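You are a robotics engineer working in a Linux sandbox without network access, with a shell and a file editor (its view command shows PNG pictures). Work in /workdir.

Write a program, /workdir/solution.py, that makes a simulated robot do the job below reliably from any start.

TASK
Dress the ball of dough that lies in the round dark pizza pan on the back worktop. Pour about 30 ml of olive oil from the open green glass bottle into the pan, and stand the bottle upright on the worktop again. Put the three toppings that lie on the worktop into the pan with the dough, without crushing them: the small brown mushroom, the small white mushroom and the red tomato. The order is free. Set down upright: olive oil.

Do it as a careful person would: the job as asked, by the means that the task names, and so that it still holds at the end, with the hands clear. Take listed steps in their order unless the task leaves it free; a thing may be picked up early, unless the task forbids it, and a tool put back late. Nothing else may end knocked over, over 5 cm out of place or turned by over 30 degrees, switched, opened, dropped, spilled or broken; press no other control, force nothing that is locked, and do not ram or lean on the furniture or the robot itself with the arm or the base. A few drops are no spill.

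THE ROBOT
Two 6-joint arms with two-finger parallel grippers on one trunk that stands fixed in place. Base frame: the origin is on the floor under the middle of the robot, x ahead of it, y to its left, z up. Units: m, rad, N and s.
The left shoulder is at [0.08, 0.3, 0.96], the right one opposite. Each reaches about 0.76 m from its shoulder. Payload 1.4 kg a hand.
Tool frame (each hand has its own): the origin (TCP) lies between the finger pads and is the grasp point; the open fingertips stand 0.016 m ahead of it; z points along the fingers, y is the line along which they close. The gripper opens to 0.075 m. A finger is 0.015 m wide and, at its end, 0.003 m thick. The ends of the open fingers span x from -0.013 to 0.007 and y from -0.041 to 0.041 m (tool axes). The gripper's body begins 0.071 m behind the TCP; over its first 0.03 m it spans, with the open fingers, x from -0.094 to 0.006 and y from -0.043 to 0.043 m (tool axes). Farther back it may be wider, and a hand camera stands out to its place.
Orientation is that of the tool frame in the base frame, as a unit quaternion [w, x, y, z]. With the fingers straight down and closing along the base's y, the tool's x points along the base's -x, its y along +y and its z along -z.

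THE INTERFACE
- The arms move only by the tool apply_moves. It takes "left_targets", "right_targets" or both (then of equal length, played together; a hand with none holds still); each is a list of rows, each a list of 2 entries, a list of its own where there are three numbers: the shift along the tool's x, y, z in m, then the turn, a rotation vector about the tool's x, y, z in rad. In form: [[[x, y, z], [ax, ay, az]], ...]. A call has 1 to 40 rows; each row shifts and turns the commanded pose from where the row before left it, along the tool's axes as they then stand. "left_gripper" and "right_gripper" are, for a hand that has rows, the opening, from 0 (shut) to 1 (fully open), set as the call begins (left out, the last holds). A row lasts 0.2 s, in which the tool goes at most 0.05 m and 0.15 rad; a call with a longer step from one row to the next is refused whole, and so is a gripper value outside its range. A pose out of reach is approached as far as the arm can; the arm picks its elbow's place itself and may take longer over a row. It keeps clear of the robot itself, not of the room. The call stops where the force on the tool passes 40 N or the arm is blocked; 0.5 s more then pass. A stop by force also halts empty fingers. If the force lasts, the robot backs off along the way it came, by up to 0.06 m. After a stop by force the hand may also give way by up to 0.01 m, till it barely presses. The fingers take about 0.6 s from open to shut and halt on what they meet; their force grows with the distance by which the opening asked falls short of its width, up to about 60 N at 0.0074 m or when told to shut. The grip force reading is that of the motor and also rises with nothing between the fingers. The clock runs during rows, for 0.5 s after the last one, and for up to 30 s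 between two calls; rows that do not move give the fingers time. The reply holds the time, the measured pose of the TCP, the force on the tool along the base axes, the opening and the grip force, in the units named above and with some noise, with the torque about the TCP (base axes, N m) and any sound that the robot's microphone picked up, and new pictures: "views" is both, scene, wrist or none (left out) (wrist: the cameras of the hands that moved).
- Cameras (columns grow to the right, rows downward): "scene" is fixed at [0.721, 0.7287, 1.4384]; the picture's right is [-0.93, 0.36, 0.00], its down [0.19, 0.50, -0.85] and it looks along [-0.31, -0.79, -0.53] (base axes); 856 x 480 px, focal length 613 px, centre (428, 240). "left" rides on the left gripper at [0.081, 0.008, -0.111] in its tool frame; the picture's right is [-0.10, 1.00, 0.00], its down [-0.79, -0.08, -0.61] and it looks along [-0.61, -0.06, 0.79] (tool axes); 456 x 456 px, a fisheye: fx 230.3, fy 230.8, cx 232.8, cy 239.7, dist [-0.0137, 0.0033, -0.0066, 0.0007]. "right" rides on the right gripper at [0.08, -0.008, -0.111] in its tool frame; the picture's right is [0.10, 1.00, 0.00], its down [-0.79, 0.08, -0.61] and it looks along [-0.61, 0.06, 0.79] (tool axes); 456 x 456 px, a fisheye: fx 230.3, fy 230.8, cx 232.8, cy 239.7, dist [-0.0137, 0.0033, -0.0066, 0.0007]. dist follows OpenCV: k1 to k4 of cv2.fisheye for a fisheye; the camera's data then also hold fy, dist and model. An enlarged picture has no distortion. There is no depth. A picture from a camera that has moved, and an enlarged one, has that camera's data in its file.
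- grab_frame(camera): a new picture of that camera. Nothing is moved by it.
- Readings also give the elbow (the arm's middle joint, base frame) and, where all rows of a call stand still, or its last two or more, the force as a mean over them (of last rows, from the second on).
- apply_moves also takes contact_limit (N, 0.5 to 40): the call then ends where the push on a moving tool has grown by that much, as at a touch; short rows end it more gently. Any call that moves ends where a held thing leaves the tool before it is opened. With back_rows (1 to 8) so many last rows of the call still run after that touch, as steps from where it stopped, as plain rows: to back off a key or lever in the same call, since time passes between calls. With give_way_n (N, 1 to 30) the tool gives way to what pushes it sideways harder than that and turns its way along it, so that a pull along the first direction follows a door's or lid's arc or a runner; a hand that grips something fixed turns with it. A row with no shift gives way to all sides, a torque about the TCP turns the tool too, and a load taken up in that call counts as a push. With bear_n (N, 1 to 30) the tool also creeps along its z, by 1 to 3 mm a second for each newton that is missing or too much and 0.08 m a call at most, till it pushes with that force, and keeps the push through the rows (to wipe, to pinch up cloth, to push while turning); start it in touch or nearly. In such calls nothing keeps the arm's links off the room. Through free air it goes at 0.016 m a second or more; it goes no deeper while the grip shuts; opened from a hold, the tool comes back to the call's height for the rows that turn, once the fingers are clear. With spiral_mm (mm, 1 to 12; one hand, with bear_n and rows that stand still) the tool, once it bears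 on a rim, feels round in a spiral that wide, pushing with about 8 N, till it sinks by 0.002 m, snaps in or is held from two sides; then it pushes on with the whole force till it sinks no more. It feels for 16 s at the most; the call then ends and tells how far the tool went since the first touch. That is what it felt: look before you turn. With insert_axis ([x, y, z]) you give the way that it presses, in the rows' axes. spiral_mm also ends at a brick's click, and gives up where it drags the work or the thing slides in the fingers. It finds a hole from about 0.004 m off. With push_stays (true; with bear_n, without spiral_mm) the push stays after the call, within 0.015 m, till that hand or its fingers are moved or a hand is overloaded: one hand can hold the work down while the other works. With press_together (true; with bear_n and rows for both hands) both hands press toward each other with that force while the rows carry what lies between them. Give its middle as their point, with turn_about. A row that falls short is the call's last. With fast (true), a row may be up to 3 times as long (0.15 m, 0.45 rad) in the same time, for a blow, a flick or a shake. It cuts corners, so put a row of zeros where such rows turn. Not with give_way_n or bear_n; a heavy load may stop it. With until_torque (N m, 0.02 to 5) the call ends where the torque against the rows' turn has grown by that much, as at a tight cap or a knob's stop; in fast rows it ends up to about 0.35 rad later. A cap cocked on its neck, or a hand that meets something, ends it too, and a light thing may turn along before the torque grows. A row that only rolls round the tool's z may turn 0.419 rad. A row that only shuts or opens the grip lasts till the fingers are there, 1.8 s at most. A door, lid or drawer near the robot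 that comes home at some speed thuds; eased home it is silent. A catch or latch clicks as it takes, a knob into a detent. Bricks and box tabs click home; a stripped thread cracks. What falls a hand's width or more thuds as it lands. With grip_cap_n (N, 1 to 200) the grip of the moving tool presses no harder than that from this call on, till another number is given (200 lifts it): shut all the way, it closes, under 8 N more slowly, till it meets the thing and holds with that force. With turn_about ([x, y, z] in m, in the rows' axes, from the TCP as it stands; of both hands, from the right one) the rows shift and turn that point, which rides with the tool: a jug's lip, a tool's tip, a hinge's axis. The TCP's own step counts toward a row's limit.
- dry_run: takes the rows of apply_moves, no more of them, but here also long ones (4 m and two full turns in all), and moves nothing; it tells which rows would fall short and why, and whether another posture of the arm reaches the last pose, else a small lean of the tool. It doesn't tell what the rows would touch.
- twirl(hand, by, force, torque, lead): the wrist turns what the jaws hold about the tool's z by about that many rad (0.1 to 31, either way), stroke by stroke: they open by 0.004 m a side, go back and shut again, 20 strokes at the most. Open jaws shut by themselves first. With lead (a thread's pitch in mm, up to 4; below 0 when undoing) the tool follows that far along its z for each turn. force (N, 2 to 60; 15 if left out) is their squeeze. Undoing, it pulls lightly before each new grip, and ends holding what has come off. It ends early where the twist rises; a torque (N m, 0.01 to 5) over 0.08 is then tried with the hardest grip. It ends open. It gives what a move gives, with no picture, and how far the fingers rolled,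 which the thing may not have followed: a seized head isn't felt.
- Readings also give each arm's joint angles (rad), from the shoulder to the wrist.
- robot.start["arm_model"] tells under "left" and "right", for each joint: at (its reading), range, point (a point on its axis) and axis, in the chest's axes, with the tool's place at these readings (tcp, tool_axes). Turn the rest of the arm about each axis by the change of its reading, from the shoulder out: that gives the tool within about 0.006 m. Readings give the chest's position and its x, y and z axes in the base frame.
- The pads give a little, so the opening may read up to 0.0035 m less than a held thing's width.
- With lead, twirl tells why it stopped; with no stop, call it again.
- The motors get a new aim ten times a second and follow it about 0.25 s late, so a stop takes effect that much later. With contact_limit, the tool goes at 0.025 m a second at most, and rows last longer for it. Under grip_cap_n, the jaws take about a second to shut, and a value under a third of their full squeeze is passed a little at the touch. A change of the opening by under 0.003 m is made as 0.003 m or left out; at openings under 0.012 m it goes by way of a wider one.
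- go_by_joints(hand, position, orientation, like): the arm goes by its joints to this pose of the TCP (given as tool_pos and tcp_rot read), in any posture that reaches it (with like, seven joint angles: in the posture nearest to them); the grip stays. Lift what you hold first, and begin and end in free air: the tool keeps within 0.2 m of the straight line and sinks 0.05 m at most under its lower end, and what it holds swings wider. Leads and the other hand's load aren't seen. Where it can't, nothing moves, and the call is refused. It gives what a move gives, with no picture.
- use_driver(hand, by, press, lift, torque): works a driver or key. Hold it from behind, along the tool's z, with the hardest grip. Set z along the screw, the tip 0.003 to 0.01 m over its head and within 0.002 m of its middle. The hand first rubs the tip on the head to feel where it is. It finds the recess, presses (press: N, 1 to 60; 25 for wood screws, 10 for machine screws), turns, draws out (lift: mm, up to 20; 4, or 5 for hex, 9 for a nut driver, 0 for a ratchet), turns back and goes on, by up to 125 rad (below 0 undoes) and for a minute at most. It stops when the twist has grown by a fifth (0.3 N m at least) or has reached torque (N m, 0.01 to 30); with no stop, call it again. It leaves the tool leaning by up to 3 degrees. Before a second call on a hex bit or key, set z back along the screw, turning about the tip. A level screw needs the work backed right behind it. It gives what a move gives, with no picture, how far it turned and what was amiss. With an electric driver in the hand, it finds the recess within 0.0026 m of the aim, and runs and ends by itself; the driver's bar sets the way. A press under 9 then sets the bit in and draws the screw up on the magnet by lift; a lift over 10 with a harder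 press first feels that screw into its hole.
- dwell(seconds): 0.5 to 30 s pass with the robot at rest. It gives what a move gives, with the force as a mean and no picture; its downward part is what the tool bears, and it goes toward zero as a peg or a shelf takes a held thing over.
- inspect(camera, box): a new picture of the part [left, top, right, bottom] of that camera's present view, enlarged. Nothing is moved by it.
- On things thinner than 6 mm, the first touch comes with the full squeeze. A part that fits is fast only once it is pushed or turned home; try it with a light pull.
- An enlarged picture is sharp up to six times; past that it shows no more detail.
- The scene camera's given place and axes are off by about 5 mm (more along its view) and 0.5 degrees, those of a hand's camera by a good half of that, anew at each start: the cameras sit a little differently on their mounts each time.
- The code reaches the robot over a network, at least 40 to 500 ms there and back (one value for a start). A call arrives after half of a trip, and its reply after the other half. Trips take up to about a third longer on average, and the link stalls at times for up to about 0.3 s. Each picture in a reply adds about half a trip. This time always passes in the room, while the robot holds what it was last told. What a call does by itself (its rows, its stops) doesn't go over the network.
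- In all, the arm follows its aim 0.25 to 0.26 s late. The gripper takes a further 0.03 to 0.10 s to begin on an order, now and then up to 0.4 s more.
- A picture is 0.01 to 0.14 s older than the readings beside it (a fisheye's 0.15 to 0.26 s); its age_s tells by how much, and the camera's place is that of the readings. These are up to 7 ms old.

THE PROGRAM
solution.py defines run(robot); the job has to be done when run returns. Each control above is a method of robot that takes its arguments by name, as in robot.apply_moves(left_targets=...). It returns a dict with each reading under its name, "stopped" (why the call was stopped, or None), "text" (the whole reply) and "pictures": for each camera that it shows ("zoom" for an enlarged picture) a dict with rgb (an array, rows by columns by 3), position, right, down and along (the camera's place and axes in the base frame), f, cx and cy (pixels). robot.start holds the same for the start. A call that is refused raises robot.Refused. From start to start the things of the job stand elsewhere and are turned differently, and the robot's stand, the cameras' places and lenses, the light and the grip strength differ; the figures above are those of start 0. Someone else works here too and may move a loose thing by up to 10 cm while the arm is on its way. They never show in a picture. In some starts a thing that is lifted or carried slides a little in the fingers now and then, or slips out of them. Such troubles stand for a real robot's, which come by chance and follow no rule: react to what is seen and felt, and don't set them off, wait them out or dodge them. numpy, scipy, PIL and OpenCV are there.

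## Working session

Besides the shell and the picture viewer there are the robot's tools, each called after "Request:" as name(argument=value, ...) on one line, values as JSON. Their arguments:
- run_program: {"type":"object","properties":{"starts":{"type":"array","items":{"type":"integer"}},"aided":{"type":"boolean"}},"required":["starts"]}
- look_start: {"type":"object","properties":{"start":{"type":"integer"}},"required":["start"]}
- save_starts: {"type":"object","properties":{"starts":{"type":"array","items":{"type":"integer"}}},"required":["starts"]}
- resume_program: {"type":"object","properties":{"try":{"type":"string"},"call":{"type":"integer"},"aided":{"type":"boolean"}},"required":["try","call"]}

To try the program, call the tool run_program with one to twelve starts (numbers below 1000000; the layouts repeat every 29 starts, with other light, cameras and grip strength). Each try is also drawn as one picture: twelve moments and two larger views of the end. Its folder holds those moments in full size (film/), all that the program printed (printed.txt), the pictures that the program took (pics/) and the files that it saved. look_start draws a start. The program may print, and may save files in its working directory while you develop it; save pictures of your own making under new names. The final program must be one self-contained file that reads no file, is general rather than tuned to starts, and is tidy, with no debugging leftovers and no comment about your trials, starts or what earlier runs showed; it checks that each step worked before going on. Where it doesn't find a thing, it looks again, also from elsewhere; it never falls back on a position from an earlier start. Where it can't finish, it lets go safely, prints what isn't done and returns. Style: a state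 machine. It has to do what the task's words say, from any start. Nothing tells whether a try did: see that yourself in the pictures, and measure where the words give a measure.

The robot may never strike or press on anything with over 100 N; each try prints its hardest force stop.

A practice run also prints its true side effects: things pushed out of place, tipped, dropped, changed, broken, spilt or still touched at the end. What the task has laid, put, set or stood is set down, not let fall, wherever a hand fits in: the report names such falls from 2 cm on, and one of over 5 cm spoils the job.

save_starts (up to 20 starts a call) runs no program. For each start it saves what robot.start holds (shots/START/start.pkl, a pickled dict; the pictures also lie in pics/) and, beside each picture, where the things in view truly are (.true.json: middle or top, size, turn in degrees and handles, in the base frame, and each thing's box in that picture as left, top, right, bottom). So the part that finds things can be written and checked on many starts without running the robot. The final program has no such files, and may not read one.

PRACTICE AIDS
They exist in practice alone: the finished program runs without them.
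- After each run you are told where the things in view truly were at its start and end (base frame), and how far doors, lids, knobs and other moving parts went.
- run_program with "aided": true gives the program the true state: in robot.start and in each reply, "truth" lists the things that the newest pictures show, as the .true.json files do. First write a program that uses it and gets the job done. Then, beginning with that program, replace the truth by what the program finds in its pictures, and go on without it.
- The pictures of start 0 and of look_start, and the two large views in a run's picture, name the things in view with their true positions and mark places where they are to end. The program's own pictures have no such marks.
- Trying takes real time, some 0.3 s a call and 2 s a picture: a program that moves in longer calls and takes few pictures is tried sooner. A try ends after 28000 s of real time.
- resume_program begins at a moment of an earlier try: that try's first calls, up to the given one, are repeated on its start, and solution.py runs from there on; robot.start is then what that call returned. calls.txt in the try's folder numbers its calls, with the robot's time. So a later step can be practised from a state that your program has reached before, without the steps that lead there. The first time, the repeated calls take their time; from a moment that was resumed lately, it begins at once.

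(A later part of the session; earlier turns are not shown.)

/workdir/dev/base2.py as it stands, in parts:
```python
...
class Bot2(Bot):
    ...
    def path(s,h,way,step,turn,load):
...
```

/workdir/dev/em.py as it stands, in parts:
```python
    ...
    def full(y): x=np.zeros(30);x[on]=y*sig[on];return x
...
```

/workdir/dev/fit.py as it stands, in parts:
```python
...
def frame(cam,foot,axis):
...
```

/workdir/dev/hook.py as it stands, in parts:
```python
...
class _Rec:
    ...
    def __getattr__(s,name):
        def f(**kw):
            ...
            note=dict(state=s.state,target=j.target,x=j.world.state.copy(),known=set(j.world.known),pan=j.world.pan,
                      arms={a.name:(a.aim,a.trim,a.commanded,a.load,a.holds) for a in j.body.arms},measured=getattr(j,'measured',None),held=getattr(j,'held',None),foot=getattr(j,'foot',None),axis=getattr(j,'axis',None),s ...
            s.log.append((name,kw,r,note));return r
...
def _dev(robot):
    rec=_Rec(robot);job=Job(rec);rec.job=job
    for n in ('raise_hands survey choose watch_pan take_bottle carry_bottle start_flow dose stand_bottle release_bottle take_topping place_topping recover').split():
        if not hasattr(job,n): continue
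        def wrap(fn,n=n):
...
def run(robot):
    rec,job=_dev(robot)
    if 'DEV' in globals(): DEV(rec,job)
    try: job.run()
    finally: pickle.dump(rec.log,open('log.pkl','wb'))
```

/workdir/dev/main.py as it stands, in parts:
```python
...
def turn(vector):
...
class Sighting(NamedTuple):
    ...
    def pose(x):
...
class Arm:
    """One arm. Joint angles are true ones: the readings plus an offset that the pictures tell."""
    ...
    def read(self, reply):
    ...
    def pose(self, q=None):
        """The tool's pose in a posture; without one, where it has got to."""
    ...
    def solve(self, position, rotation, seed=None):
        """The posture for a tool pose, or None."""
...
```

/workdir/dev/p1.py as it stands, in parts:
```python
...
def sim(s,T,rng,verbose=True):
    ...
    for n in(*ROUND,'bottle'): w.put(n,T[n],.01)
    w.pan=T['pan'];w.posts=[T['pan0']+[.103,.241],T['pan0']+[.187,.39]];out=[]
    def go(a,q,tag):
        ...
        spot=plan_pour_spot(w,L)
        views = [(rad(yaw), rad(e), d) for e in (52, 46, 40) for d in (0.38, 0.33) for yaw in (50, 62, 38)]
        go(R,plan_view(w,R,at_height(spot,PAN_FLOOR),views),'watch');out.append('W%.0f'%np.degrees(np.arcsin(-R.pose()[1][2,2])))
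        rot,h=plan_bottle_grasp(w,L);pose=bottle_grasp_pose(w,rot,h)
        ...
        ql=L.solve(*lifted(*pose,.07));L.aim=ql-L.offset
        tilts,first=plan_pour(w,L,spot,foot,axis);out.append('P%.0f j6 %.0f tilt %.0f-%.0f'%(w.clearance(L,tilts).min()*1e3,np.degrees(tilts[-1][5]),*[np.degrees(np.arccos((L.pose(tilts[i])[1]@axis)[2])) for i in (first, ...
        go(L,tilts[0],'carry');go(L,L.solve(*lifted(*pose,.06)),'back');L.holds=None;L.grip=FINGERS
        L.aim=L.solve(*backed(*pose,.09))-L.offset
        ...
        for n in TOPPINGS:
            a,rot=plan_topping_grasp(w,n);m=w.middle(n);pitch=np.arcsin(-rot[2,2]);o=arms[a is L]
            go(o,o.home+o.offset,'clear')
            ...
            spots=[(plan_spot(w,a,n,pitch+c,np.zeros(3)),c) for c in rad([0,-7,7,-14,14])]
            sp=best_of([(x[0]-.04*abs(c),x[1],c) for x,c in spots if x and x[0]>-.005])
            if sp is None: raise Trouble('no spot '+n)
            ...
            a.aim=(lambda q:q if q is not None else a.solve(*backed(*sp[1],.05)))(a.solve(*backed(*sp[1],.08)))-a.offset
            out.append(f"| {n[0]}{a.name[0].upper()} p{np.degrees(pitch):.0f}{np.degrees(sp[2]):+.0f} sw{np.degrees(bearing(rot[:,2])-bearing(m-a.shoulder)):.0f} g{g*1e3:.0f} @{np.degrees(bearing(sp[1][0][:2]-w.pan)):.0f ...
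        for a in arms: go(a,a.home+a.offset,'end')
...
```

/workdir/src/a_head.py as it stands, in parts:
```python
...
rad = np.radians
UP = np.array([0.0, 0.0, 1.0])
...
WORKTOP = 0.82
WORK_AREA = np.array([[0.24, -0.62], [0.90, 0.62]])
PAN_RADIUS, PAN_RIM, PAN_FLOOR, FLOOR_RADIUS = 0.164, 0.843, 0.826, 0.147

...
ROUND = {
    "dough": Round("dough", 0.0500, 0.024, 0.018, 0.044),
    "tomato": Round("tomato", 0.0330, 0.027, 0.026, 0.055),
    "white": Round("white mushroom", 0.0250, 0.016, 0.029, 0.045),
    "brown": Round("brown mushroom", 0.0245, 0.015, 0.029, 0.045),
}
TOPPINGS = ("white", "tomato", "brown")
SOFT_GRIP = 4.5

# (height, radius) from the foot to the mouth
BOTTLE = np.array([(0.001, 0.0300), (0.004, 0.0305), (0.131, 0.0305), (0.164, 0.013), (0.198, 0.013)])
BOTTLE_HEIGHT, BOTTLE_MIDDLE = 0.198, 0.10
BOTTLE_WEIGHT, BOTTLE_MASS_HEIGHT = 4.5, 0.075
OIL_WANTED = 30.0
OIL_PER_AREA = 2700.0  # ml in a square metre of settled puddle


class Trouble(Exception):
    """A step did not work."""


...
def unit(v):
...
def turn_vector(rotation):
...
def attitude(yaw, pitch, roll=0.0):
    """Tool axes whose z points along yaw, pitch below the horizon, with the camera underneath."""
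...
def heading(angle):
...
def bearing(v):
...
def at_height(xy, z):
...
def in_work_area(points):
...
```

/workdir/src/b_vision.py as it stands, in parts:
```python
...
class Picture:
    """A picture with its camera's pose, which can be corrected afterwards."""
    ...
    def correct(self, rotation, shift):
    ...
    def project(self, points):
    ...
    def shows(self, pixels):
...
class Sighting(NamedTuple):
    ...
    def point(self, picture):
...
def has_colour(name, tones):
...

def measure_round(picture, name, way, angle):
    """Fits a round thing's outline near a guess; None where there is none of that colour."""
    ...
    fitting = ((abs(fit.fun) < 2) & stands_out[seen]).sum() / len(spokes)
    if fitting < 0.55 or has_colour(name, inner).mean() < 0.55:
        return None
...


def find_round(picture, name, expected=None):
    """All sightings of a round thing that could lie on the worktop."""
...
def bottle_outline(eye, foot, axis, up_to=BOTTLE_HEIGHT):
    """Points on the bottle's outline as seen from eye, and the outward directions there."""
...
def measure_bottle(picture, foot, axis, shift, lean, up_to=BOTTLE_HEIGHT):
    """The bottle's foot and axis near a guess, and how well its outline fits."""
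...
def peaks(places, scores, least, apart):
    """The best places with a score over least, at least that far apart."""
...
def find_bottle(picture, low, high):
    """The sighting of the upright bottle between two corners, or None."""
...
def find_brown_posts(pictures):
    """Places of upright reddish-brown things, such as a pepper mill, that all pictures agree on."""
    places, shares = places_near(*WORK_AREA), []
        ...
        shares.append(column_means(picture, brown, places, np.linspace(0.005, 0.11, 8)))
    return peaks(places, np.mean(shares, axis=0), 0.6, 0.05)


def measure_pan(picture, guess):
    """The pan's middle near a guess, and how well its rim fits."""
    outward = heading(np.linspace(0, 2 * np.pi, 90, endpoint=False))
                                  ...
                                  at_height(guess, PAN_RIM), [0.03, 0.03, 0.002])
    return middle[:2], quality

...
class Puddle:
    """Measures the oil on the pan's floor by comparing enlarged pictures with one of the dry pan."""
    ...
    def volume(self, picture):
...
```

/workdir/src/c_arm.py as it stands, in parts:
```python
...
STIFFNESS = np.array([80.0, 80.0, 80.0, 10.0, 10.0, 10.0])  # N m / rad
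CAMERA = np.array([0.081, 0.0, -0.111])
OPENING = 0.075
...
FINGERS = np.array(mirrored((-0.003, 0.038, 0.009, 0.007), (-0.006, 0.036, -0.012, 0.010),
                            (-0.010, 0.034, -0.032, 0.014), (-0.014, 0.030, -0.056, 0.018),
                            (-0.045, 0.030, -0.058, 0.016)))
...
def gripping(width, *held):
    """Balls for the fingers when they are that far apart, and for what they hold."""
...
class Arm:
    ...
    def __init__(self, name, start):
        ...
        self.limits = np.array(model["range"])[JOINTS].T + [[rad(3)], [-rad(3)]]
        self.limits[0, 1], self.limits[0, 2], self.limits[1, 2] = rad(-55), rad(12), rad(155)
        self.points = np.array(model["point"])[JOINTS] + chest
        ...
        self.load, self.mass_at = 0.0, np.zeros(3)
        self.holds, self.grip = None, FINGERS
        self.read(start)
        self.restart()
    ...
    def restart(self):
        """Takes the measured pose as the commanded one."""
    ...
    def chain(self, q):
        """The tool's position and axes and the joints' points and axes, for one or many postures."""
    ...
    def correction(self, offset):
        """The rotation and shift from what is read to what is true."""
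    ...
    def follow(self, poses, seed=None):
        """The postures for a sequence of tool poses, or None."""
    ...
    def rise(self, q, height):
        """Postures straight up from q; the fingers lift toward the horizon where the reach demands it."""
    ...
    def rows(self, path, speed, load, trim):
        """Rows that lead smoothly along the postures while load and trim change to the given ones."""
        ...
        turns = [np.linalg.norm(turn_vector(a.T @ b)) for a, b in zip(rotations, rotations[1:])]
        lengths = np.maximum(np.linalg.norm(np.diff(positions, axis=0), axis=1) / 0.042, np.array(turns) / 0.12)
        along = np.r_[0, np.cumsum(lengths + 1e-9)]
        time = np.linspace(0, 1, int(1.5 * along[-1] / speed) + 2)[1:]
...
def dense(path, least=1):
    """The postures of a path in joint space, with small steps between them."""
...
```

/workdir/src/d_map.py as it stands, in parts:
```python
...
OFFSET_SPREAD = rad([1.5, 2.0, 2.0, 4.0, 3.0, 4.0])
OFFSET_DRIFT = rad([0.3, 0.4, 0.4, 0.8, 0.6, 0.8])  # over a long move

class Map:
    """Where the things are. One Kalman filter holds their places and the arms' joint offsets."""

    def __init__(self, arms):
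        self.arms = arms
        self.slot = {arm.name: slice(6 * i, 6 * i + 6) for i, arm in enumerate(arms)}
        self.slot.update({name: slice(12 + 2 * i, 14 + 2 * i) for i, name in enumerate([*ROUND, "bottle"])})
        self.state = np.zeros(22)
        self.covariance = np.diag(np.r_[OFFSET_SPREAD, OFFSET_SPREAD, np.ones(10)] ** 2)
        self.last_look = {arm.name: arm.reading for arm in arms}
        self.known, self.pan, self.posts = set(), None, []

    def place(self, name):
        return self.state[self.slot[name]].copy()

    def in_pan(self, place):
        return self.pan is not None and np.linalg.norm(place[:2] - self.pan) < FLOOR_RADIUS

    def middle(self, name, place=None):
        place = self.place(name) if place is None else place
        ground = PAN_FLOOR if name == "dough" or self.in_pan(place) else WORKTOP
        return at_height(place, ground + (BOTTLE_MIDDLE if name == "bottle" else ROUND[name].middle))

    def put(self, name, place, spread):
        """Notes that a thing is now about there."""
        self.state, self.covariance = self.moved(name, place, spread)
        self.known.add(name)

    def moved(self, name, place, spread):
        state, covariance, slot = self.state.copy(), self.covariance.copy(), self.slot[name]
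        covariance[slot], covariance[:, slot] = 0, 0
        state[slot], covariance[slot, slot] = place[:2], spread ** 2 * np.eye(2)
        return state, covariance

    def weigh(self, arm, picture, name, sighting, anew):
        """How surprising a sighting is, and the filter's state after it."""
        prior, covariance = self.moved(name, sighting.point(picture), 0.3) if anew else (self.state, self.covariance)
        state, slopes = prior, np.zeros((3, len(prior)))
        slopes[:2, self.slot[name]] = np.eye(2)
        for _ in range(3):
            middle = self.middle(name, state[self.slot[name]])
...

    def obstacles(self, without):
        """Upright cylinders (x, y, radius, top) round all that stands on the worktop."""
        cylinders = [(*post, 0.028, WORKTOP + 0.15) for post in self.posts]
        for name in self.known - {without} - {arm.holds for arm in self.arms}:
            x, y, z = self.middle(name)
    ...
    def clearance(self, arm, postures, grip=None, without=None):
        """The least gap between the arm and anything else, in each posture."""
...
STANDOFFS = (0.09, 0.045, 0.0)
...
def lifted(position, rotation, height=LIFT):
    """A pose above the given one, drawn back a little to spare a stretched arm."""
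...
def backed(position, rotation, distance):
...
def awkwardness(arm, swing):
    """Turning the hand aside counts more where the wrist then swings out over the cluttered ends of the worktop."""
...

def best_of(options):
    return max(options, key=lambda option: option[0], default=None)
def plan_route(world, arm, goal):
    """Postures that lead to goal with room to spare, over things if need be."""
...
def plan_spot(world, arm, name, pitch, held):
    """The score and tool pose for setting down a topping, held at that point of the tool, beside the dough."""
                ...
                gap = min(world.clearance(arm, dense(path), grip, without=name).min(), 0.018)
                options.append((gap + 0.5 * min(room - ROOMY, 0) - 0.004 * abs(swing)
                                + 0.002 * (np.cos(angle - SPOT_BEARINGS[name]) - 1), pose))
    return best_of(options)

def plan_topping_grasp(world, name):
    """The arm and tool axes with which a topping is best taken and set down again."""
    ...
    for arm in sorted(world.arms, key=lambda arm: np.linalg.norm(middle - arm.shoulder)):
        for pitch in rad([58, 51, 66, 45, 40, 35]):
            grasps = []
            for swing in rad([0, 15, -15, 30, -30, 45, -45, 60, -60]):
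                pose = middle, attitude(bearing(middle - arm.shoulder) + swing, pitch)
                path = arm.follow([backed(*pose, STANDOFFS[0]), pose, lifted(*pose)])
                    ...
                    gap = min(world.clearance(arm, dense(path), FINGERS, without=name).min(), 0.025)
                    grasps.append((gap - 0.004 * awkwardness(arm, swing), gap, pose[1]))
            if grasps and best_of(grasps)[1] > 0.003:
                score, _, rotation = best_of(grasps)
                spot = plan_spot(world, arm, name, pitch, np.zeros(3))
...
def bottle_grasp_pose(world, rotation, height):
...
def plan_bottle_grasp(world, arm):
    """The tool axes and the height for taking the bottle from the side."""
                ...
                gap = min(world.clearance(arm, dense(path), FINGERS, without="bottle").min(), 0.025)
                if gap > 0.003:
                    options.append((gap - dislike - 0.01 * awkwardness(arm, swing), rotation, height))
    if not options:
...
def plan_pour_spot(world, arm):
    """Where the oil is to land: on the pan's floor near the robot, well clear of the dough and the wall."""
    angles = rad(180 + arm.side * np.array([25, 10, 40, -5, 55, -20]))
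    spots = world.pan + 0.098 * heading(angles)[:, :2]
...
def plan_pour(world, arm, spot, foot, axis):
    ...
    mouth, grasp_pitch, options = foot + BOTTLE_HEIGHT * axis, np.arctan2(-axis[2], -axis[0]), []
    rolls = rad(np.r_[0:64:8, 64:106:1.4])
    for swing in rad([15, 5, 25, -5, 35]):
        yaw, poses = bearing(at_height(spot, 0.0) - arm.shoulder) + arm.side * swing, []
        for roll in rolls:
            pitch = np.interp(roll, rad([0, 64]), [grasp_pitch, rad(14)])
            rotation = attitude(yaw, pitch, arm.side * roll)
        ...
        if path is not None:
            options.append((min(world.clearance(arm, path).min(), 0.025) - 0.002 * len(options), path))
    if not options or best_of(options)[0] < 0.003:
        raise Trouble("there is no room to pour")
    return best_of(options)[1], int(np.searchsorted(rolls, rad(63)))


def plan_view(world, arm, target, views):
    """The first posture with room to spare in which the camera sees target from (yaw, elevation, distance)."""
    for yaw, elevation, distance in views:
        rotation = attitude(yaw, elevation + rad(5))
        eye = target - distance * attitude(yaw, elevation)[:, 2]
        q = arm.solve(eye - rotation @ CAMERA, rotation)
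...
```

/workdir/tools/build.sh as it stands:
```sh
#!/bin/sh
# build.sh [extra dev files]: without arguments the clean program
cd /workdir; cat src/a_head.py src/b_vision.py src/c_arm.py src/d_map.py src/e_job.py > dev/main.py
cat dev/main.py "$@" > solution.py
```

```bash
cd /workdir; cat > dev/t13.py <<'E'
from data import *
import glob
L=pickle.load(open('runs/012_start16/log.pkl','rb'));a=Arm('right',L[0][2]);a.limits+=np.array([[-1],[1]])
q=L[148][3]['arms']['right'][2];p,r=a.pose(q)
for d,w in L[149][1]['right_targets']:
    p=p+r@d;r=r@turn(w);q2=a.solve(p,r,q);print(p,np.degrees(q2-q),np.degrees(q2[2]));q=q2
# time taken against rows
for f in sorted(glob.glob('runs/012*/log.pkl')):
    L=pickle.load(open(f,'rb'));X=[]
    for i in range(2,len(L)):
        if L[i][0]==L[i-1][0]=='apply_moves':
            kw=L[i][1];n=len(kw.get('left_targets',kw.get('right_targets')));X.append((n,round(L[i][2]['time_s']-L[i-1][2]['time_s']-.2*n-.5,1)))
    print(X)
E
python dev/t13.py
```

```text
[ 0.39 -0.18  0.92] [ 0.04  0.38 -0.56  0.13  0.    0.  ] 128.8887273988717
[ 0.39 -0.18  0.92] [ 0.11  1.1  -1.6   0.37  0.    0.  ] 127.28446325174932
[ 0.4  -0.17  0.93] [ 0.18  1.75 -2.55  0.59  0.    0.01] 124.73173872279011
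[ 0.42 -0.17  0.93] [ 0.23  2.35 -3.48  0.86 -0.   -0.  ] 121.25413065494591
[ 0.43 -0.16  0.94] [ 0.29  2.86 -4.2   1.   -0.    0.  ] 117.05238199597245
[ 0.45 -0.15  0.95] [ 0.34  3.33 -4.89  1.16 -0.    0.  ] 112.1635307930522
[ 0.46 -0.14  0.95] [ 0.38  3.75 -5.5   1.3  -0.    0.  ] 106.66685926227662
[ 0.48 -0.13  0.96] [ 0.42  4.11 -6.03  1.43 -0.    0.01] 100.63394215942488
[ 0.5  -0.12  0.96] [ 0.45  4.42 -6.49  1.54 -0.    0.01] 94.14646407509188
[ 0.52 -0.1   0.96] [ 0.48  4.67 -6.86  1.63 -0.    0.01] 87.28872865657497
[ 0.54 -0.09  0.97] [ 0.5   4.86 -7.13  1.69 -0.    0.01] 80.15692425206137
[ 0.56 -0.08  0.97] [ 0.51  4.97 -7.29  1.73 -0.    0.01] 72.86615354062378
[ 0.58 -0.06  0.96] [ 0.51  4.98 -7.3   1.73 -0.    0.01] 65.56174759268269
[ 0.59 -0.05  0.96] [ 0.5   4.85 -7.11  1.68 -0.    0.01] 58.448509091242705
[ 0.61 -0.04  0.96] [ 0.47  4.54 -6.66  1.58 -0.    0.01] 51.785910421737626
[ 0.62 -0.03  0.95] [ 0.41  4.01 -5.88  1.39 -0.    0.01] 45.90891679802095
[ 0.62 -0.02  0.95] [ 0.33  3.21 -4.71  1.12 -0.    0.  ] 41.19470273286346
[ 0.63 -0.02  0.94] [ 0.22  2.13 -3.13  0.75 -0.    0.  ] 38.061696307512314
[ 0.63 -0.02  0.94] [ 0.08  0.71 -1.01  0.2  -0.    0.  ] 37.04926527861061
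[ 0.63 -0.02  0.94] [0. 0. 0. 0. 0. 0.] 37.04926527861061
[ 0.63 -0.02  0.94] [0. 0. 0. 0. 0. 0.] 37.04926527861061
[(18, 0.3), (15, 0.4), (2, 0.3), (9, 0.3), (10, 0.3), (7, 0.3), (2, 0.2), (7, 0.3), (2, 0.3), (10, 0.2), (3, 0.5), (3, 0.4), (9, 0.3), (11, 0.2), (10, 0.4), (2, 0.3), (7, 0.3), (2, 0.3), (4, 0.5), (8, 0.2), (1, 1.4), (2, 0.3), (8, 0.2), (2, 0.4), (2, 0.3), (4, 0.5), (8, 0.3), (1, 0.3), (10, 0.4), (2, 0.3), (7, 0.2), (2, 0.3), (2, 0.3), (2, 0.3), (4, 0.5), (8, 0.3), (1, 0.4)]
[(18, -0.0), (11, 0.1), (2, 0.1), (9, -0.0), (10, 0.1), (2, 0.1), (4, 0.1), (2, 0.1), (11, 0.1), (3, 1.1), (3, 0.2), (9, 0.1), (12, 0.0), (10, 0.2), (2, 0.0), (3, 0.2), (2, 0.0), (7, 0.1), (2, 0.0), (2, 0.1), (4, 0.2), (8, 0.1), (1, 0.2), (2, 0.1), (2, 0.0), (8, 0.1), (2, 0.0), (4, 0.3), (8, -0.0), (1, 0.0), (10, 0.1), (2, 0.1), (7, 0.0), (2, -0.0), (4, 0.3), (8, -0.0), (1, 0.7)]
[(18, 0.1), (12, 0.1), (2, 0.1), (7, 0.1), (10, -0.3), (3, 0.5), (9, 0.1), (13, 0.1), (11, 0.1), (9, 0.1), (2, 0.1), (8, 0.1), (10, 0.1), (2, 0.1), (4, 0.1), (2, 0.1), (9, 0.1), (3, 0.1), (3, 0.3), (9, 0.1), (11, 0.1), (10, 0.2), (2, 0.1), (7, 0.1), (2, 0.1), (2, 0.1), (2, 0.1), (4, 1.1), (8, 0.1), (1, 0.7), (2, 0.1), (2, 0.1), (8, 0.1), (2, 0.1), (4, 0.3), (8, 0.1), (1, 0.1), (29, 0.2), (2, 0.1), (7, 0.1), (2, 0.1), (4, 0.2), (8, 0.1), (1, 0.3)]
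[(18, 0.4), (14, 0.4), (2, 0.4), (9, 0.4), (10, 0.3), (2, 0.4), (4, 0.3), (2, 0.3), (11, 0.3), (3, 0.6), (3, 0.5), (9, 0.4), (14, 0.4), (11, 0.5), (2, 0.4), (2, 0.4), (7, 0.4), (2, 0.3), (2, 0.4), (4, 0.6), (8, 0.3), (1, 0.5), (2, 0.4), (8, 0.3), (2, 0.3), (2, 0.4), (4, 0.5), (8, 0.4), (1, 0.3), (11, 0.3), (2, 0.3), (2, 0.4), (7, 0.4), (2, 0.4), (4, 0.6), (8, 0.3), (1, 0.5)]
```

```bash
cd /workdir; cat > dev/trb.py <<'E'
import sys;sys.path.insert(0,'dev')
from main import *
import pickle
np.set_printoptions(precision=1,suppress=True,linewidth=200)
def trace(run,every=False):
    L=pickle.load(open(f'runs/{run}/log.pkl','rb'));arms=Arm('left',L[0][2]),Arm('right',L[0][2]);a=arms[0];prev=None
    for i,(n,kw,r,note) in enumerate(L[1:],1):
        if 'left_joint angles' in r: a.read(r)
        if note['target']!='bottle': continue
        nx=L[min(i+1,len(L)-1)][3];pos,rot=a.pose(a.reading+nx['x'][:6]);T=[t for t in r.get('truth',[]) if t['name']=='olive oil bottle']
        s=f"{i} {note['state'][:7]} {n[:4]} {kw.get('camera','')[:1]} w{a.width*1e3:.1f}"
        if r.get('stopped'): print(s,r['stopped'][:70])
        if T and n in('grab_frame','inspect'):
            t=T[0];c=np.array(t['centre'])
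            if nx['arms']['left'][4]:
                ax=rot@nx['axis'];est=pos+rot@nx['foot']+.099*ax;rel=(c-pos)@rot
                if n=='inspect' and not every and prev is not None and np.linalg.norm(rel-prev)<.003: continue
                prev=rel;s+=f" true{c*1e3} tilt {t['tilt']} est tilt {np.degrees(np.arccos(ax[2])):.1f} est-true{(est-c)*1e3} in tool{rel*1e3}"
                if kw['camera']=='left' and nx['measured'] is not None: f,x,q=nx['measured'];s+=f" meas foot{f*1e3} lean {np.degrees(np.arctan2(-x[2],-x[0])):.1f} {np.degrees(x[1]):.1f} q{q:.2f} | foot{nx['foot']*1e3} lean {np.degrees(np.arctan2(-nx['axis'][2],-nx['axis'][0])):.1f}"
            else: s+=f" true{c*1e3} tilt {t['tilt']} est-true{(nx['x'][20:22]-c[:2])*1e3} tcp{pos*1e3}"
            print(s)
if __name__=='__main__':
    for run in sys.argv[1:]: print(run);trace(run)
E
python dev/trb.py 012_start4 012_start26 012_start16
```

```text
012_start4
8 take_bo grab l w75.0 true[494. 416. 919.] tilt 0 est-true[ 4.3 -2.8] tcp[426.  397.9 949.4]
11 take_bo grab l w75.0 true[494. 416. 919.] tilt 0 est-true[ 3.8 -3.5] tcp[465.1 407.  930. ]
13 take_bo grab l w75.0 true[494. 416. 919.] tilt 0 est-true[ 3.2 -3.7] tcp[506.4 415.7 916.6]
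17 take_bo grab l w59.4 true[479. 411. 984.] tilt 0 est tilt 0.4 est-true[ 4.5 -1.2  1.9] in tool[  3.7   2.6 -13. ] meas foot[93.4 -1.8 26.5] lean 22.3 -0.5 q0.73 | foot[93.1 -0.  25.2] lean 20.7
18 carry_b grab r w59.4 true[479. 411. 984.] tilt 0 est tilt 0.3 est-true[ 3.7 -1.6  1.9] in tool[  3.4   2.7 -12.1]
20 carry_b grab r w59.4 true[479. 411. 984.] tilt 0 est tilt 0.4 est-true[ 3.6 -1.2  1.9] in tool[  3.4   2.3 -12.2]
22 carry_b grab l w59.4 true[ 530.  128. 1001.] tilt 0 est tilt 0.7 est-true[ 1.2 -1.8  1.9] in tool[  2.9   1.4 -10.9] meas foot[93.7 -2.6 25.9] lean 22.0 0.2 q0.83 | foot[93.1 -0.  25.2] lean 20.7
25 start_f insp r w59.4 true[537. 136. 973.] tilt 61 est tilt 61.3 est-true[-3.5 -3.3  4.8] in tool[ 6.4 -1.6 -7. ]
89 dose insp r w59.4 true[554. 140. 925.] tilt 84 est tilt 85.1 est-true[-7.3 -4.2  4.1] in tool[ 7.4 -2.5 -4.1]
117 stand_b grab l w59.4 true[531. 122. 989.] tilt 7 est tilt 7.7 est-true[ 0.9 -1.   0.6] in tool[ 9.3 -1.5 -6.8] meas foot[95.9 -2.3 40.1] lean 27.7 0.2 q0.80 | foot[95.9 -2.3 40.1] lean 27.7
119 stand_b grab l w59.4 true[486. 412. 981.] tilt 0 est tilt 1.0 est-true[ 2.6 -1.3  1.5] in tool[10.5 -0.1 -7.1] meas foot[95.7 -2.3 37.7] lean 26.7 0.2 q0.72 | foot[95.9 -2.3 40.1] lean 27.7
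126 release grab l w75.0 true[494. 415. 919.] tilt 0 est-true[ 3.8 -2.5] tcp[434.5 397.6 968.7]
012_start26
8 take_bo grab l w75.0 true[399. 255. 919.] tilt 0 est-true[13.5 -2.1] tcp[340.5 234.6 956.2]
10 take_bo grab l w75.0 true[399. 255. 919.] tilt 0 est-true[12.2 -1.7] tcp[380.6 244.  941.6]
13 take_bo grab l w75.0 true[399. 255. 919.] tilt 0 est-true[12.5 -2.3] tcp[419.4 255.3 919.4]
16 take_bo appl  w24.9 stopped in row 5 (left hand): the held thing left the tool; the comman
21 survey grab l w74.5 true[399. 238. 919.] tilt 0 est-true[29.9 13.9] tcp[ 312.2  279.  1139.8]
22 survey grab r w74.5 true[399. 238. 919.] tilt 0 est-true[29.9 13.9] tcp[ 312.2  279.  1139.8]
23 survey grab s w74.5 true[399. 238. 919.] tilt 0 est-true[13.5 -2.5] tcp[ 314.3  277.4 1141. ]
26 take_bo grab l w74.5 true[399. 238. 919.] tilt 0 est-true[12.7 -3.7] tcp[341.5 249.1 971.6]
28 take_bo grab l w74.5 true[399. 238. 919.] tilt 0 est-true[12.5 -3.8] tcp[378.9 239.8 947.9]
31 take_bo grab l w74.5 true[399. 238. 919.] tilt 0 est-true[11.7 -3.5] tcp[418.6 231.1 930. ]
35 take_bo grab l w60.8 true[387. 241. 988.] tilt 0 est tilt 0.2 est-true[10.3 -5.4  0.7] in tool[ 19.9   3.  -12.3] meas foot[101.3   0.8  44.3] lean 29.5 1.0 q0.73 | foot[102.6   0.   42.2] lean 26.9
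36 carry_b grab r w60.8 true[387. 241. 988.] tilt 0 est tilt 0.2 est-true[ 9.5 -6.4  0.6] in tool[ 19.6   4.1 -11.7]
38 carry_b grab l w60.8 true[488. -31. 996.] tilt 1 est tilt 0.2 est-true[ 5.6 -7.4  5.1] in tool[22.8  3.  -8. ] meas foot[101.6   2.3  39.6] lean 26.8 -0.5 q0.79 | foot[102.6   0.   42.2] lean 26.9
41 start_f insp r w60.8 true[494. -39. 971.] tilt 61 est tilt 61.0 est-true[10.1 -2.5  6.5] in tool[ 15.4  -9.5 -10.7]
59 start_f insp r w60.8 true[499. -38. 954.] tilt 73 est tilt 72.3 est-true[11.2 -1.8  7.2] in tool[ 12.3 -10.7 -11.1]
75 start_f insp r w60.8 true[502. -39. 939.] tilt 83 est tilt 82.3 est-true[12.8 -1.3  8.9] in tool[  9.2 -12.  -11.7]
137 stand_b grab l w60.8 true[486. -40. 988.] tilt 2 est tilt 0.9 est-true[ 6.8 -4.5  4.3] in tool[21.9 -0.2 -7.9] meas foot[100.6   2.2  39.6] lean 26.9 -0.5 q0.78 | foot[102.6   0.   42.2] lean 26.9
140 stand_b grab l w60.8 true[388. 242. 979.] tilt 0 est tilt 0.3 est-true[ 9.6 -6.3  0.2] in tool[ 19.4   4.  -11.9] meas foot[100.8   1.1  44. ] lean 29.8 0.8 q0.70 | foot[102.6   0.   42.2] lean 26.9
146 release grab l w75.0 true[400. 241. 919.] tilt 0 est-true[11.7 -6.1] tcp[345.7 246.2 978.8]
012_start16
8 take_bo grab l w75.1 true[498. 332. 919.] tilt 0 est-true[2.2 0. ] tcp[428.  328.7 968.5]
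11 take_bo grab l w75.1 true[498. 332. 919.] tilt 0 est-true[ 2.6 -1.6] tcp[468.6 330.2 948.9]
13 take_bo grab l w75.1 true[498. 332. 919.] tilt 0 est-true[ 3.2 -2. ] tcp[508.4 331.  930.8]
17 take_bo grab l w61.2 true[484. 329. 982.] tilt 1 est tilt 0.3 est-true[3.6 2.2 2.6] in tool[18.4 -1.8 -3.7] meas foot[102.4  -2.5  46.3] lean 30.9 -0.1 q0.73 | foot[102.8  -0.   43. ] lean 26.7
18 carry_b grab r w61.2 true[484. 329. 982.] tilt 1 est tilt 0.3 est-true[2.9 2.1 2.6] in tool[18.1 -1.7 -3.1]
20 carry_b grab l w60.5 true[539.  60. 998.] tilt 0 est tilt 0.2 est-true[5.4 2.6 3. ] in tool[18.7 -4.7 -3.3] meas foot[102.8  -4.   41.3] lean 26.6 0.5 q0.67 | foot[102.8  -0.   43. ] lean 26.7
23 start_f insp r w60.5 true[547.  55. 975.] tilt 61 est tilt 60.7 est-true[7.3 6.1 1.9] in tool[ 7.6 -6.1 -4.4]
41 start_f insp r w60.5 true[552.  56. 959.] tilt 72 est tilt 71.8 est-true[8.7 8.7 2.2] in tool[ 3.6 -5.4 -4.2]
110 dose insp r w60.5 true[560.  56. 932.] tilt 89 est tilt 89.8 est-true[7.6 6.8 2.8] in tool[ 4.4 -2.1 -4.1]
121 stand_b grab l w60.5 true[539.  55. 995.] tilt 1 est tilt 0.8 est-true[6.3 5.1 2.2] in tool[17.6 -7.4 -3.3] meas foot[102.6  -4.2  41. ] lean 26.1 0.6 q0.68 | foot[102.8  -0.   43. ] lean 26.7
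123 stand_b grab l w60.5 true[486. 327. 977.] tilt 0 est tilt 0.3 est-true[3.7 1.2 2.3] in tool[18.2 -0.8 -3.8] meas foot[103.   -2.8  47.6] lean 31.5 0.4 q0.70 | foot[102.8  -0.   43. ] lean 26.7
130 release grab l w74.8 true[496. 327. 919.] tilt 0 est-true[ 4.9 -0.4] tcp[434.2 325.3 975. ]
```

```bash
cd /workdir; cp -r src src_v1; python - <<'E'
def sub(p,*pairs):
    s=open(p).read()
    for a,b in pairs:
        assert s.count(a)==1,(p,a,s.count(a))
        s=s.replace(a,b)
    open(p,'w').write(s)
sub('src/a_head.py',
("0.164, 0.843, 0.826, 0.147","0.164, 0.843, 0.824, 0.147"),
('"dough", 0.0500, 0.024, 0.018, 0.044','"dough", 0.0508, 0.024, 0.017, 0.045'),
('"tomato", 0.0330, 0.027, 0.026, 0.055','"tomato", 0.0338, 0.028, 0.026, 0.055'),
('"white mushroom", 0.0250, 0.016, 0.029, 0.045','"white mushroom", 0.0260, 0.017, 0.029, 0.045'),
('"brown mushroom", 0.0245, 0.015, 0.029, 0.045','"brown mushroom", 0.0256, 0.016, 0.029, 0.045'),
('SOFT_GRIP = 4.5\n','THINGS = (*ROUND, "bottle")\nSOFT_GRIP = 4.5\n'),
("OIL_PER_AREA = 2700.0","OIL_PER_AREA = 2200.0"))
sub('src/b_vision.py',
("if fitting < 0.55 or has_colour(name, inner).mean() < 0.55:","if fitting < 0.55 or has_colour(name, inner).mean() < (0.0 if held else 0.45):"),
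("def measure_round(picture, name, way, angle):","def measure_round(picture, name, way, angle, held=False):"),
("that all pictures agree on","that the pictures agree on"),
("    return peaks(places, np.mean(shares, axis=0), 0.6, 0.05)","    return peaks(places, np.nansum(shares, axis=0) / np.maximum(np.isfinite(shares).sum(0), 2), 0.6, 0.06)"))
sub('src/c_arm.py',
("rad(-55), rad(12), rad(155)","rad(-55), STRETCHED + rad(8), rad(155)"),
("CAMERA = np.array","STRETCHED = rad(14)  # the elbow's angle when the arm is straight\nCAMERA = np.array"),
('''        lengths = np.maximum(np.linalg.norm(np.diff(positions, axis=0), axis=1) / 0.042, np.array(turns) / 0.12)
''','''        bend = np.clip(commands[1:, 2] - STRETCHED, 0.2, 1.0)
        lengths = np.max([np.linalg.norm(np.diff(positions, axis=0), axis=1) / 0.042, np.array(turns) / 0.12,
                          abs(np.diff(commands[:, 2])) / (0.16 * bend)], axis=0)
'''),
("        self.holds, self.grip = None, FINGERS\n","        self.holds, self.grip = None, FINGERS\n"))
s=open('src/d_map.py').read()
a=s.index("class Map:");b=s.index("    def obstacles(")
s=s[:a]+'''class Map:
    """Where the things are. One Kalman filter holds their places and the arms' joint offsets."""

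    def __init__(self, arms):
        self.arms = arms
        self.slot = {arm.name: slice(6 * i, 6 * i + 6) for i, arm in enumerate(arms)}
        self.slot.update({name: slice(12 + 2 * i, 14 + 2 * i) for i, name in enumerate(THINGS)})
        self.state = np.zeros(22)
        self.covariance = np.diag(np.r_[OFFSET_SPREAD, OFFSET_SPREAD, np.ones(10)] ** 2)
        self.last_look = {arm.name: arm.reading for arm in arms}
        self.known, self.lost, self.posts = set(), set(), []
        self.pan_from_dough = None

    def place(self, name):
        return self.state[self.slot[name]].copy()

    @property
    def pan(self):
        return None if self.pan_from_dough is None else self.place("dough") + self.pan_from_dough

    @property
    def lying(self):
        return self.known - {arm.holds for arm in self.arms}

    def in_pan(self, place):
        return self.pan is not None and np.linalg.norm(place - self.pan) < FLOOR_RADIUS

    def middle(self, name, place=None):
        place = self.place(name) if place is None else place
        ground = PAN_FLOOR if name == "dough" or self.in_pan(place) else WORKTOP
        return at_height(place, ground + (BOTTLE_MIDDLE if name == "bottle" else ROUND[name].middle))

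    def put(self, name, place, spread):
        """Notes that a thing is now about there."""
        self.state, self.covariance = self.moved(name, place, spread)
        self.known.add(name)

    def moved(self, name, place, spread):
        state, covariance, slot = self.state.copy(), self.covariance.copy(), self.slot[name]
        covariance[slot], covariance[:, slot] = 0, 0
        state[slot], covariance[slot, slot] = place[:2], spread ** 2 * np.eye(2)
        return state, covariance

    def weigh(self, arm, picture, name, sighting, anew):
        """How surprising a sighting is, and the filter's state after it."""
        prior, covariance = self.moved(name, sighting.point(picture), 0.3) if anew else (self.state, self.covariance)
        state, slopes = prior, np.zeros((3, len(prior)))
        slopes[:2, self.slot[name]] = np.eye(2)
        for _ in range(3):
            middle = self.middle(name, state[self.slot[name]])
            if arm:
                offset = state[self.slot[arm.name]]
                picture.correct(*arm.correction(offset))
                points, axes = arm.chain(arm.reading + offset)[2:]
                slopes[:, self.slot[arm.name]] = np.cross(middle - points, axes).T
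            view = sighting.point(picture) - picture.position
            along = np.outer(view, view)
            across = sighting.across if arm else sighting.across + 0.012
            noise = sighting.along ** 2 * along + across ** 2 * (view @ view * np.eye(3) - along)
            miss = sighting.point(picture) - middle + slopes @ (state - prior)
            weight = np.linalg.inv(slopes @ covariance @ slopes.T + noise + 0.0015 ** 2 * np.eye(3))
            gain = covariance @ slopes.T @ weight
            state = prior + gain @ miss
        return miss @ weight @ miss, state, covariance - gain @ slopes @ covariance

    def take(self, arm, picture, name, sightings, anew):
        """Takes the sighting that best fits the thing in its known place, or anew in another one."""
        options = []
        for sighting in sightings if anew or name in self.known else []:
            surprise, state, covariance = self.weigh(arm, picture, name, sighting, anew)
            if surprise < 20 and not anew or surprise < 10 and self.could_be(name, sighting, state[self.slot[name]]):
                options.append((30 * sighting.quality - surprise, state, covariance))
        if options:
            _, self.state, self.covariance = best_of(options)
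            self.known.add(name)
            for each in self.arms:
                each.offset = self.state[self.slot[each.name]]
        if arm:
            picture.correct(*arm.correction(arm.offset))
        return bool(options)

    def could_be(self, name, sighting, place):
        """Whether a sighting in a new place may be believed."""
        if name in self.known - self.lost and (sighting.along > 0.1 or np.linalg.norm(place - self.place(name)) > 0.14):
            return False
        free = all(np.linalg.norm(place - self.place(other)) > 0.03 for other in self.lying - self.lost - {name})
        return free and in_work_area(place) and sighting.quality > 0.68

    def absorb(self, pictures):
        """Updates the map from pictures by arm (None: the scene camera) and returns the round things seen."""
        drift, found, seen = np.r_[np.zeros(12), np.full(10, 0.0007)], [], set()
        for arm, picture in pictures.items():
            if arm:
                travel = np.linalg.norm(arm.reading - self.last_look[arm.name])
                drift[self.slot[arm.name]] = OFFSET_DRIFT * np.clip(travel, 0.15, 1)
                self.last_look[arm.name] = arm.reading
            for name in ROUND:
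                if all(each.holds != name for each in self.arms):
                    sightings = find_round(picture, name, self.middle(name) if name in self.known else None)
                    if sightings:
                        found.append((arm, picture, name, sightings))
        self.covariance = self.covariance + np.diag(drift ** 2)
        found.sort(key=lambda each: min(sighting.along for sighting in each[3]))
        for elsewhere in (False, True):
            waiting, found = found, []
            for arm, picture, name, sightings in waiting:
                if self.take(arm, picture, name, sightings, anew=elsewhere and name not in seen):
                    seen.add(name)
                else:
                    found.append((arm, picture, name, sightings))
        return seen

    def absorb_bottle(self, arm, picture):
        """Updates the bottle's place, if the picture shows it upright."""
        if arm:
            picture.correct(*arm.correction(arm.offset))
        near = "bottle" in self.known - self.lost
        low, high = (self.place("bottle") - 0.13, self.place("bottle") + 0.13) if near else WORK_AREA
        sighting = find_bottle(picture, low, high)
        return sighting is not None and any(self.take(arm, picture, "bottle", [sighting], anew) for anew in (False, True))

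    def absorb_pan(self, pictures):
        """Finds the pan's rim round the dough, which counts as lying in the middle unless it clearly does not."""
        quality, middle = best_of([measure_pan(picture, self.place("dough")) for picture in pictures])
        if quality > 0.35:
            aside = middle - self.place("dough")
            self.pan_from_dough = aside if np.linalg.norm(aside) > 0.02 and quality > 0.45 else np.zeros(2)
        return quality > 0.35

'''+s[b:]
open('src/d_map.py','w').write(s)
sub('src/b_vision.py',('''    """The pan's middle near a guess, and how well its rim fits."""''','''    """How well a pan's rim fits near a guess, and its middle."""'''),("    return middle[:2], quality","    return quality, middle[:2]"))
sub('src/d_map.py',
("for name in self.known - {without} - {arm.holds for arm in self.arms}:","for name in self.lying - {without}:"),
('''def best_of(options):''','''def strain(path):
    """A nearly straight arm is to be avoided: it is slow, and its force readings are poor."""
    return 0.03 * max(rad(55) - min(q[2] for q in path), 0)


def best_of(options):'''),
("- 0.004 * abs(swing)\n","- 0.004 * abs(swing) - strain(path)\n"),
('''def plan_topping_grasp(world, name):''','''def topping_grasp_pose(world, name, rotation):
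    """At full stretch, where the fingers lie low, they take the thing nearer to their tips."""
    return backed(world.middle(name), rotation, 0.006 if -rotation[2, 2] < np.sin(rad(38)) else 0.0)


def plan_topping_grasp(world, name):'''),
("rad([58, 51, 66, 45, 40, 35])","rad([58, 51, 66, 45, 40, 36, 33])"),
("pose = middle, attitude(bearing(middle - arm.shoulder) + swing, pitch)","pose = topping_grasp_pose(world, name, attitude(bearing(middle - arm.shoulder) + swing, pitch))"),
("grasps.append((gap - 0.004 * awkwardness(arm, swing), gap, pose[1]))","if gap > 0.003:\n                        grasps.append((gap - 0.004 * awkwardness(arm, swing) - strain(path), pose[1]))"),
("            if grasps and best_of(grasps)[1] > 0.003:\n                score, _, rotation","            if grasps:\n                score, rotation"),
("np.array([25, 10, 40, -5, 55, -20])","np.array([50, 35, 65, 20, 5, -10])"),
('''    rolls = rad(np.r_[0:64:8, 64:106:1.4])
    for swing in rad([15, 5, 25, -5, 35]):
''','''    rolls = rad(np.r_[0:78:8, 78:102:0.8])
    for low_pitch, swing in [(rad(pitch), rad(swing)) for pitch in (5, 14) for swing in (15, 5, 25, -5, 35)]:
'''),
("[grasp_pitch, rad(14)]","[grasp_pitch, low_pitch]"),
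('''.min(), 0.025) - 0.002 * len(options), path))
    if not options or best_of(options)[0] < 0.003:
        raise Trouble("there is no room to pour")
    return best_of(options)[1], int(np.searchsorted(rolls, rad(63)))
''','''.min(), 0.025) - 0.001 * len(options), path))
            if options[-1][0] > 0.015:
                break
    if not options or best_of(options)[0] < 0.0:
        raise Trouble("there is no room to pour")
    return best_of(options)[1]


def plan_stand(world, arm, wish, pose_at):
    """The free place for the bottle nearest to wish; pose_at gives the tool's pose for a place of its foot."""
    options = []
    for shift in [(0, 0)] + [distance * heading(angle)[:2] for distance in (0.02, 0.04, 0.07, 0.1)
                             for angle in rad([-90, 90, -45, 45, 0])]:
        stand = wish + np.r_[shift, 0]
        pose = pose_at(stand)
        path = arm.follow([lifted(*pose), pose, backed(*pose, 0.06)], arm.q)
        if path is not None and np.linalg.norm(stand[:2] - world.pan) > PAN_RADIUS + 0.033:
            gap = min(world.clearance(arm, dense(path[:2])).min(), world.clearance(arm, dense(path[1:]), FINGERS).min())
            if gap > 0.002:
                return stand
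            options.append((gap, stand))
    return best_of(options)[1] if options else wish
'''),
('''    for yaw, elevation, distance in views:
        rotation = attitude(yaw, elevation + rad(5))
''','''    for yaw, elevation, distance in views:
        rotation = attitude(yaw + arm.side * rad(12), elevation + rad(5))
'''))
E
cat > src/e_job.py <<'E'
# ------------------------------------------------------------------ the robot

STILL = [[0.0, 0.0, 0.0], [0.0, 0.0, 0.0]]


class Body:
    """Moves the arms and takes pictures."""

    def __init__(self, robot):
        self.robot = robot
        self.arms = Arm("left", robot.start), Arm("right", robot.start)
        self.world = Map(self.arms)
        self.time = 0.0

    def note(self, reply):
        self.time = reply["time_s"]
        for arm in self.arms:
            arm.read(reply)

    def play(self, arm, rows, **options):
        for first in range(0, len(rows), 40):
            try:
                reply = self.robot.apply_moves(**{arm.name + "_targets": rows[first:first + 40]}, **options)
            except self.robot.Refused as refusal:
                arm.restart()
                raise Trouble(f"a move was refused: {refusal}")
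            self.note(reply)
            if reply["stopped"] or "out of reach" in reply["text"]:
                arm.restart()
                raise Trouble(reply["stopped"] or f"the {arm.name} hand fell short")

    def move(self, arm, path, speed=1.0, load=None, trim=None):
        load, trim = arm.load if load is None else load, arm.trim if trim is None else trim
        self.play(arm, arm.rows(path, speed, load, trim) + [STILL])

    def straight(self, arm, pose, **options):
        """Moves the tool to a pose near by in a straight line."""
        start = arm.pose(arm.q)[0]
        path = arm.follow([((start + pose[0]) / 2, pose[1]), pose], arm.q)
        if path is None:
            raise Trouble(f"the {arm.name} hand cannot get there")
        self.move(arm, path, **options)

    def travel(self, arm, goal, **options):
        self.move(arm, plan_route(self.world, arm, goal), trim=np.zeros(6), **options)

    def travel_to(self, arm, pose, **options):
        goal = arm.solve(*pose)
        if goal is None:
            raise Trouble(f"the {arm.name} hand cannot get there")
        self.travel(arm, goal, **options)

    def go_home(self, *arms):
        for arm in arms:
            if abs(arm.q - arm.home).max() > 0.15:
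                self.travel(arm, arm.home)

    def withdraw(self, arm, distance):
        """Draws the open hand back along its fingers, as far as it can up to distance."""
        pose = arm.pose(arm.q)
        for way in np.arange(distance, 0.02, -0.015):
            path = arm.follow([backed(*pose, way / 2), backed(*pose, way)], arm.q)
            if path is not None:
                return self.move(arm, path, speed=0.5)

    def settle(self, arm, tolerance, tries=3):
        """Makes up for what the soft joints fall short by."""
        for _ in range(tries):
            self.come_to_rest(arm)
            (p0, r0), (p1, r1) = arm.pose(), arm.pose(arm.q)
            if max(np.linalg.norm(p1 - p0), 0.1 * np.linalg.norm(turn_vector(r0.T @ r1))) < tolerance:
                return
            self.move(arm, [arm.q], trim=arm.trim + np.clip(0.7 * (arm.aim - arm.reading), -0.03, 0.03))

    def fingers(self, arm, width, force=200, rows=3):
        self.play(arm, [STILL] * rows, grip_cap_n=force, **{arm.name + "_gripper": float(min(width / OPENING, 1))})

    def wait(self, seconds):
        self.note(self.robot.dwell(seconds=seconds))

    def come_to_rest(self, arm):
        for _ in range(4):
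            before = arm.reading
            self.wait(0.5)
            if abs(arm.reading - before).max() < 0.004:
                return

    def picture(self, arm):
        """A picture from an arm's camera, or without an arm from the scene camera."""
        if not arm:
            return Picture(self.robot.grab_frame(camera="scene")["pictures"]["scene"])
        self.come_to_rest(arm)
        picture = Picture(self.robot.grab_frame(camera=arm.name)["pictures"][arm.name])
        picture.correct(*arm.correction(arm.offset))
        return picture

    def look(self, arm):
        """A new picture, with which the map is updated, and the round things that it shows."""
        picture = self.picture(arm)
        return picture, self.world.absorb({arm: picture})

    def enlarged(self, arm, box):
        picture = Picture(self.robot.inspect(camera=arm.name, box=box)["pictures"]["zoom"])
        picture.correct(*arm.correction(arm.offset))
        return picture


# ------------------------------------------------------------------ the state machine

# (x, y outward, z, yaw outward, pitch) of further places to look from, high over everything
LOOKOUTS = [(0.33, 0.12, 1.13, rad(25), rad(62)), (0.47, 0.18, 1.12, rad(-10), rad(78)),
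            (0.30, 0.38, 1.12, rad(-35), rad(55))]


class Job:
    """Each state is a method that does one step, checks it and returns the next state."""
    TRIES, TROUBLES = 6, 25

    def __init__(self, robot):
        self.body = Body(robot)
        self.world = self.body.world
        self.pourer, self.watcher = self.body.arms
        self.arm = self.target = None
        self.tries = dict.fromkeys(["bottle", *TOPPINGS], 0)
        self.setbacks = 0  # troubles since the thing in the hand was taken
        self.missing, self.checked = {*THINGS, "pan"}, False
        self.oil, self.oil_done = 0.0, False

    def run(self):
        state, troubles = self.raise_hands, 0
        while state:
            try:
                state = state()
            except Trouble as trouble:
                print(f"{state.__name__}: {trouble}")
                troubles += 1
                holding = self.arm is not None and self.arm.holds
                state = self.recover if troubles < self.TROUBLES or holding else None
        self.report()

    # ---- looking and choosing

    def raise_hands(self):
        for arm in self.body.arms:
            self.body.move(arm, arm.rise(arm.q, max(1.12 - arm.pose()[0][2], 0.01)) + [arm.home], speed=0.8)
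        return self.survey

    def survey(self):
        """Finds everything afresh, with the hands at home."""
        body, world = self.body, self.world
        body.go_home(*body.arms)
        pictures = {arm: body.picture(arm) for arm in (*body.arms, None)}
        self.missing = {*THINGS, "pan"}
        self.take_stock(pictures)
        world.posts = [post for post in find_brown_posts(pictures.values())
                       if all(np.linalg.norm(post - world.place(name)) > 0.045 for name in world.known)]
        if self.missing or any(self.tries.get(name, 0) > 2 for name in world.lost):
            return self.search
        world.lost.clear()
        return self.choose

    def take_stock(self, pictures):
        world = self.world
        self.missing -= world.absorb(pictures)
        for arm, picture in pictures.items():
            if world.absorb_bottle(arm, picture):
                self.missing.discard("bottle")
        if "dough" not in self.missing and world.absorb_pan(pictures.values()):
            self.missing.discard("pan")

    def search(self):
        """Looks from elsewhere for what is missing."""
        body, world = self.body, self.world
        world.lost |= self.missing
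        for x, y, z, yaw, pitch in LOOKOUTS:
            for arm in body.arms:
                body.travel_to(arm, (np.array([x, y * arm.side, z]), attitude(yaw * arm.side, pitch)))
                self.take_stock({arm: body.picture(arm), None: body.picture(None)})
                body.go_home(arm)
            if not self.missing:
                break
        world.lost &= self.missing
        return self.choose

    def undone(self):
        placed = [name for name in self.world.known if self.world.in_pan(self.world.place(name))]
        return ["bottle"] * (not self.oil_done) + [name for name in TOPPINGS if name not in placed]

    def choose(self):
        """Picks the next thing to handle; when none is left, everything is looked over once more."""
        for name in self.undone():
            if self.tries[name] < self.TRIES and not self.missing & {name, "pan"}:
                self.target, self.checked = name, False
                self.tries[name] += 1
                return self.watch_pan if name == "bottle" else self.take_topping
        if self.checked:
            return None
        self.checked = True
        return self.survey

    def approach(self, arm, grasp_pose, find):
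        """Brings the open hand to the target in stages, looking at each; False if the target has been moved."""
        body, world = self.body, self.world
        self.arm, self.setbacks, planned = arm, 0, world.place(self.target)
        body.travel_to(arm, backed(*grasp_pose(), STANDOFFS[0]))
        for standoff in STANDOFFS[1:] + (None,):
            if not find():
                world.lost.add(self.target)
                raise Trouble(f"the {label(self.target)} is not where it was")
            if np.linalg.norm(world.place(self.target) - planned) > 0.025:
                body.withdraw(arm, 0.05)
                return False
            if standoff is not None or np.linalg.norm(grasp_pose()[0] - arm.pose()[0]) > 0.004:
                body.straight(arm, backed(*grasp_pose(), standoff or 0.0), speed=0.5)
                body.settle(arm, 0.003)
        return True

    # ---- the oil

    def watch_pan(self):
        """Brings the free hand's camera to where it sees the oil land."""
        body, world, arm = self.body, self.world, self.watcher
        self.spot = plan_pour_spot(world, self.pourer)
        views = [(-arm.side * rad(yaw), rad(elevation), distance) for elevation in (48, 42)
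                 for distance in (0.36, 0.32) for yaw in (68, 56, 80, 44)]
        body.travel(arm, plan_view(world, arm, at_height(self.spot, PAN_FLOOR), views))
        return self.carry_bottle if self.pourer.holds else self.take_bottle

    def take_bottle(self):
        body, world, arm = self.body, self.world, self.pourer
        rotation, height = plan_bottle_grasp(world, arm)

        def find():
            between_fingers = np.linalg.norm(arm.pose()[0][:2] - world.place("bottle")) < 0.02
            return world.absorb_bottle(arm, body.look(arm)[0]) or between_fingers

        if not self.approach(arm, lambda: bottle_grasp_pose(world, rotation, height), find):
            return self.choose
        body.fingers(arm, 0, rows=5)
        if not 0.054 < arm.width < 0.066:
            raise Trouble("the fingers did not close on the bottle")
        position, rotation = arm.pose()
        self.stand, self.stand_yaw = at_height(world.place("bottle"), WORKTOP), bearing(rotation[:, 2])
        self.stand_trim, self.tilts = arm.trim, []
        self.hold_bottle((self.stand - position) @ rotation * [1, 0, 1], UP @ rotation)
        body.straight(arm, (position + 0.012 * UP, rotation), speed=0.25, load=BOTTLE_WEIGHT)
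        body.straight(arm, lifted(position, rotation, 0.07), speed=0.3)
        self.check_bottle()
        return self.carry_bottle

    def hold_bottle(self, foot, axis):
        """Notes how the bottle sits in the tool frame."""
        arm, self.foot, self.axis = self.pourer, foot, axis
        heights = np.array([0.018, 0.05, 0.08, 0.11, 0.135, 0.165, 0.187])
        balls = np.c_[foot + heights[:, None] * axis, np.interp(heights, *BOTTLE.T) + 0.002]
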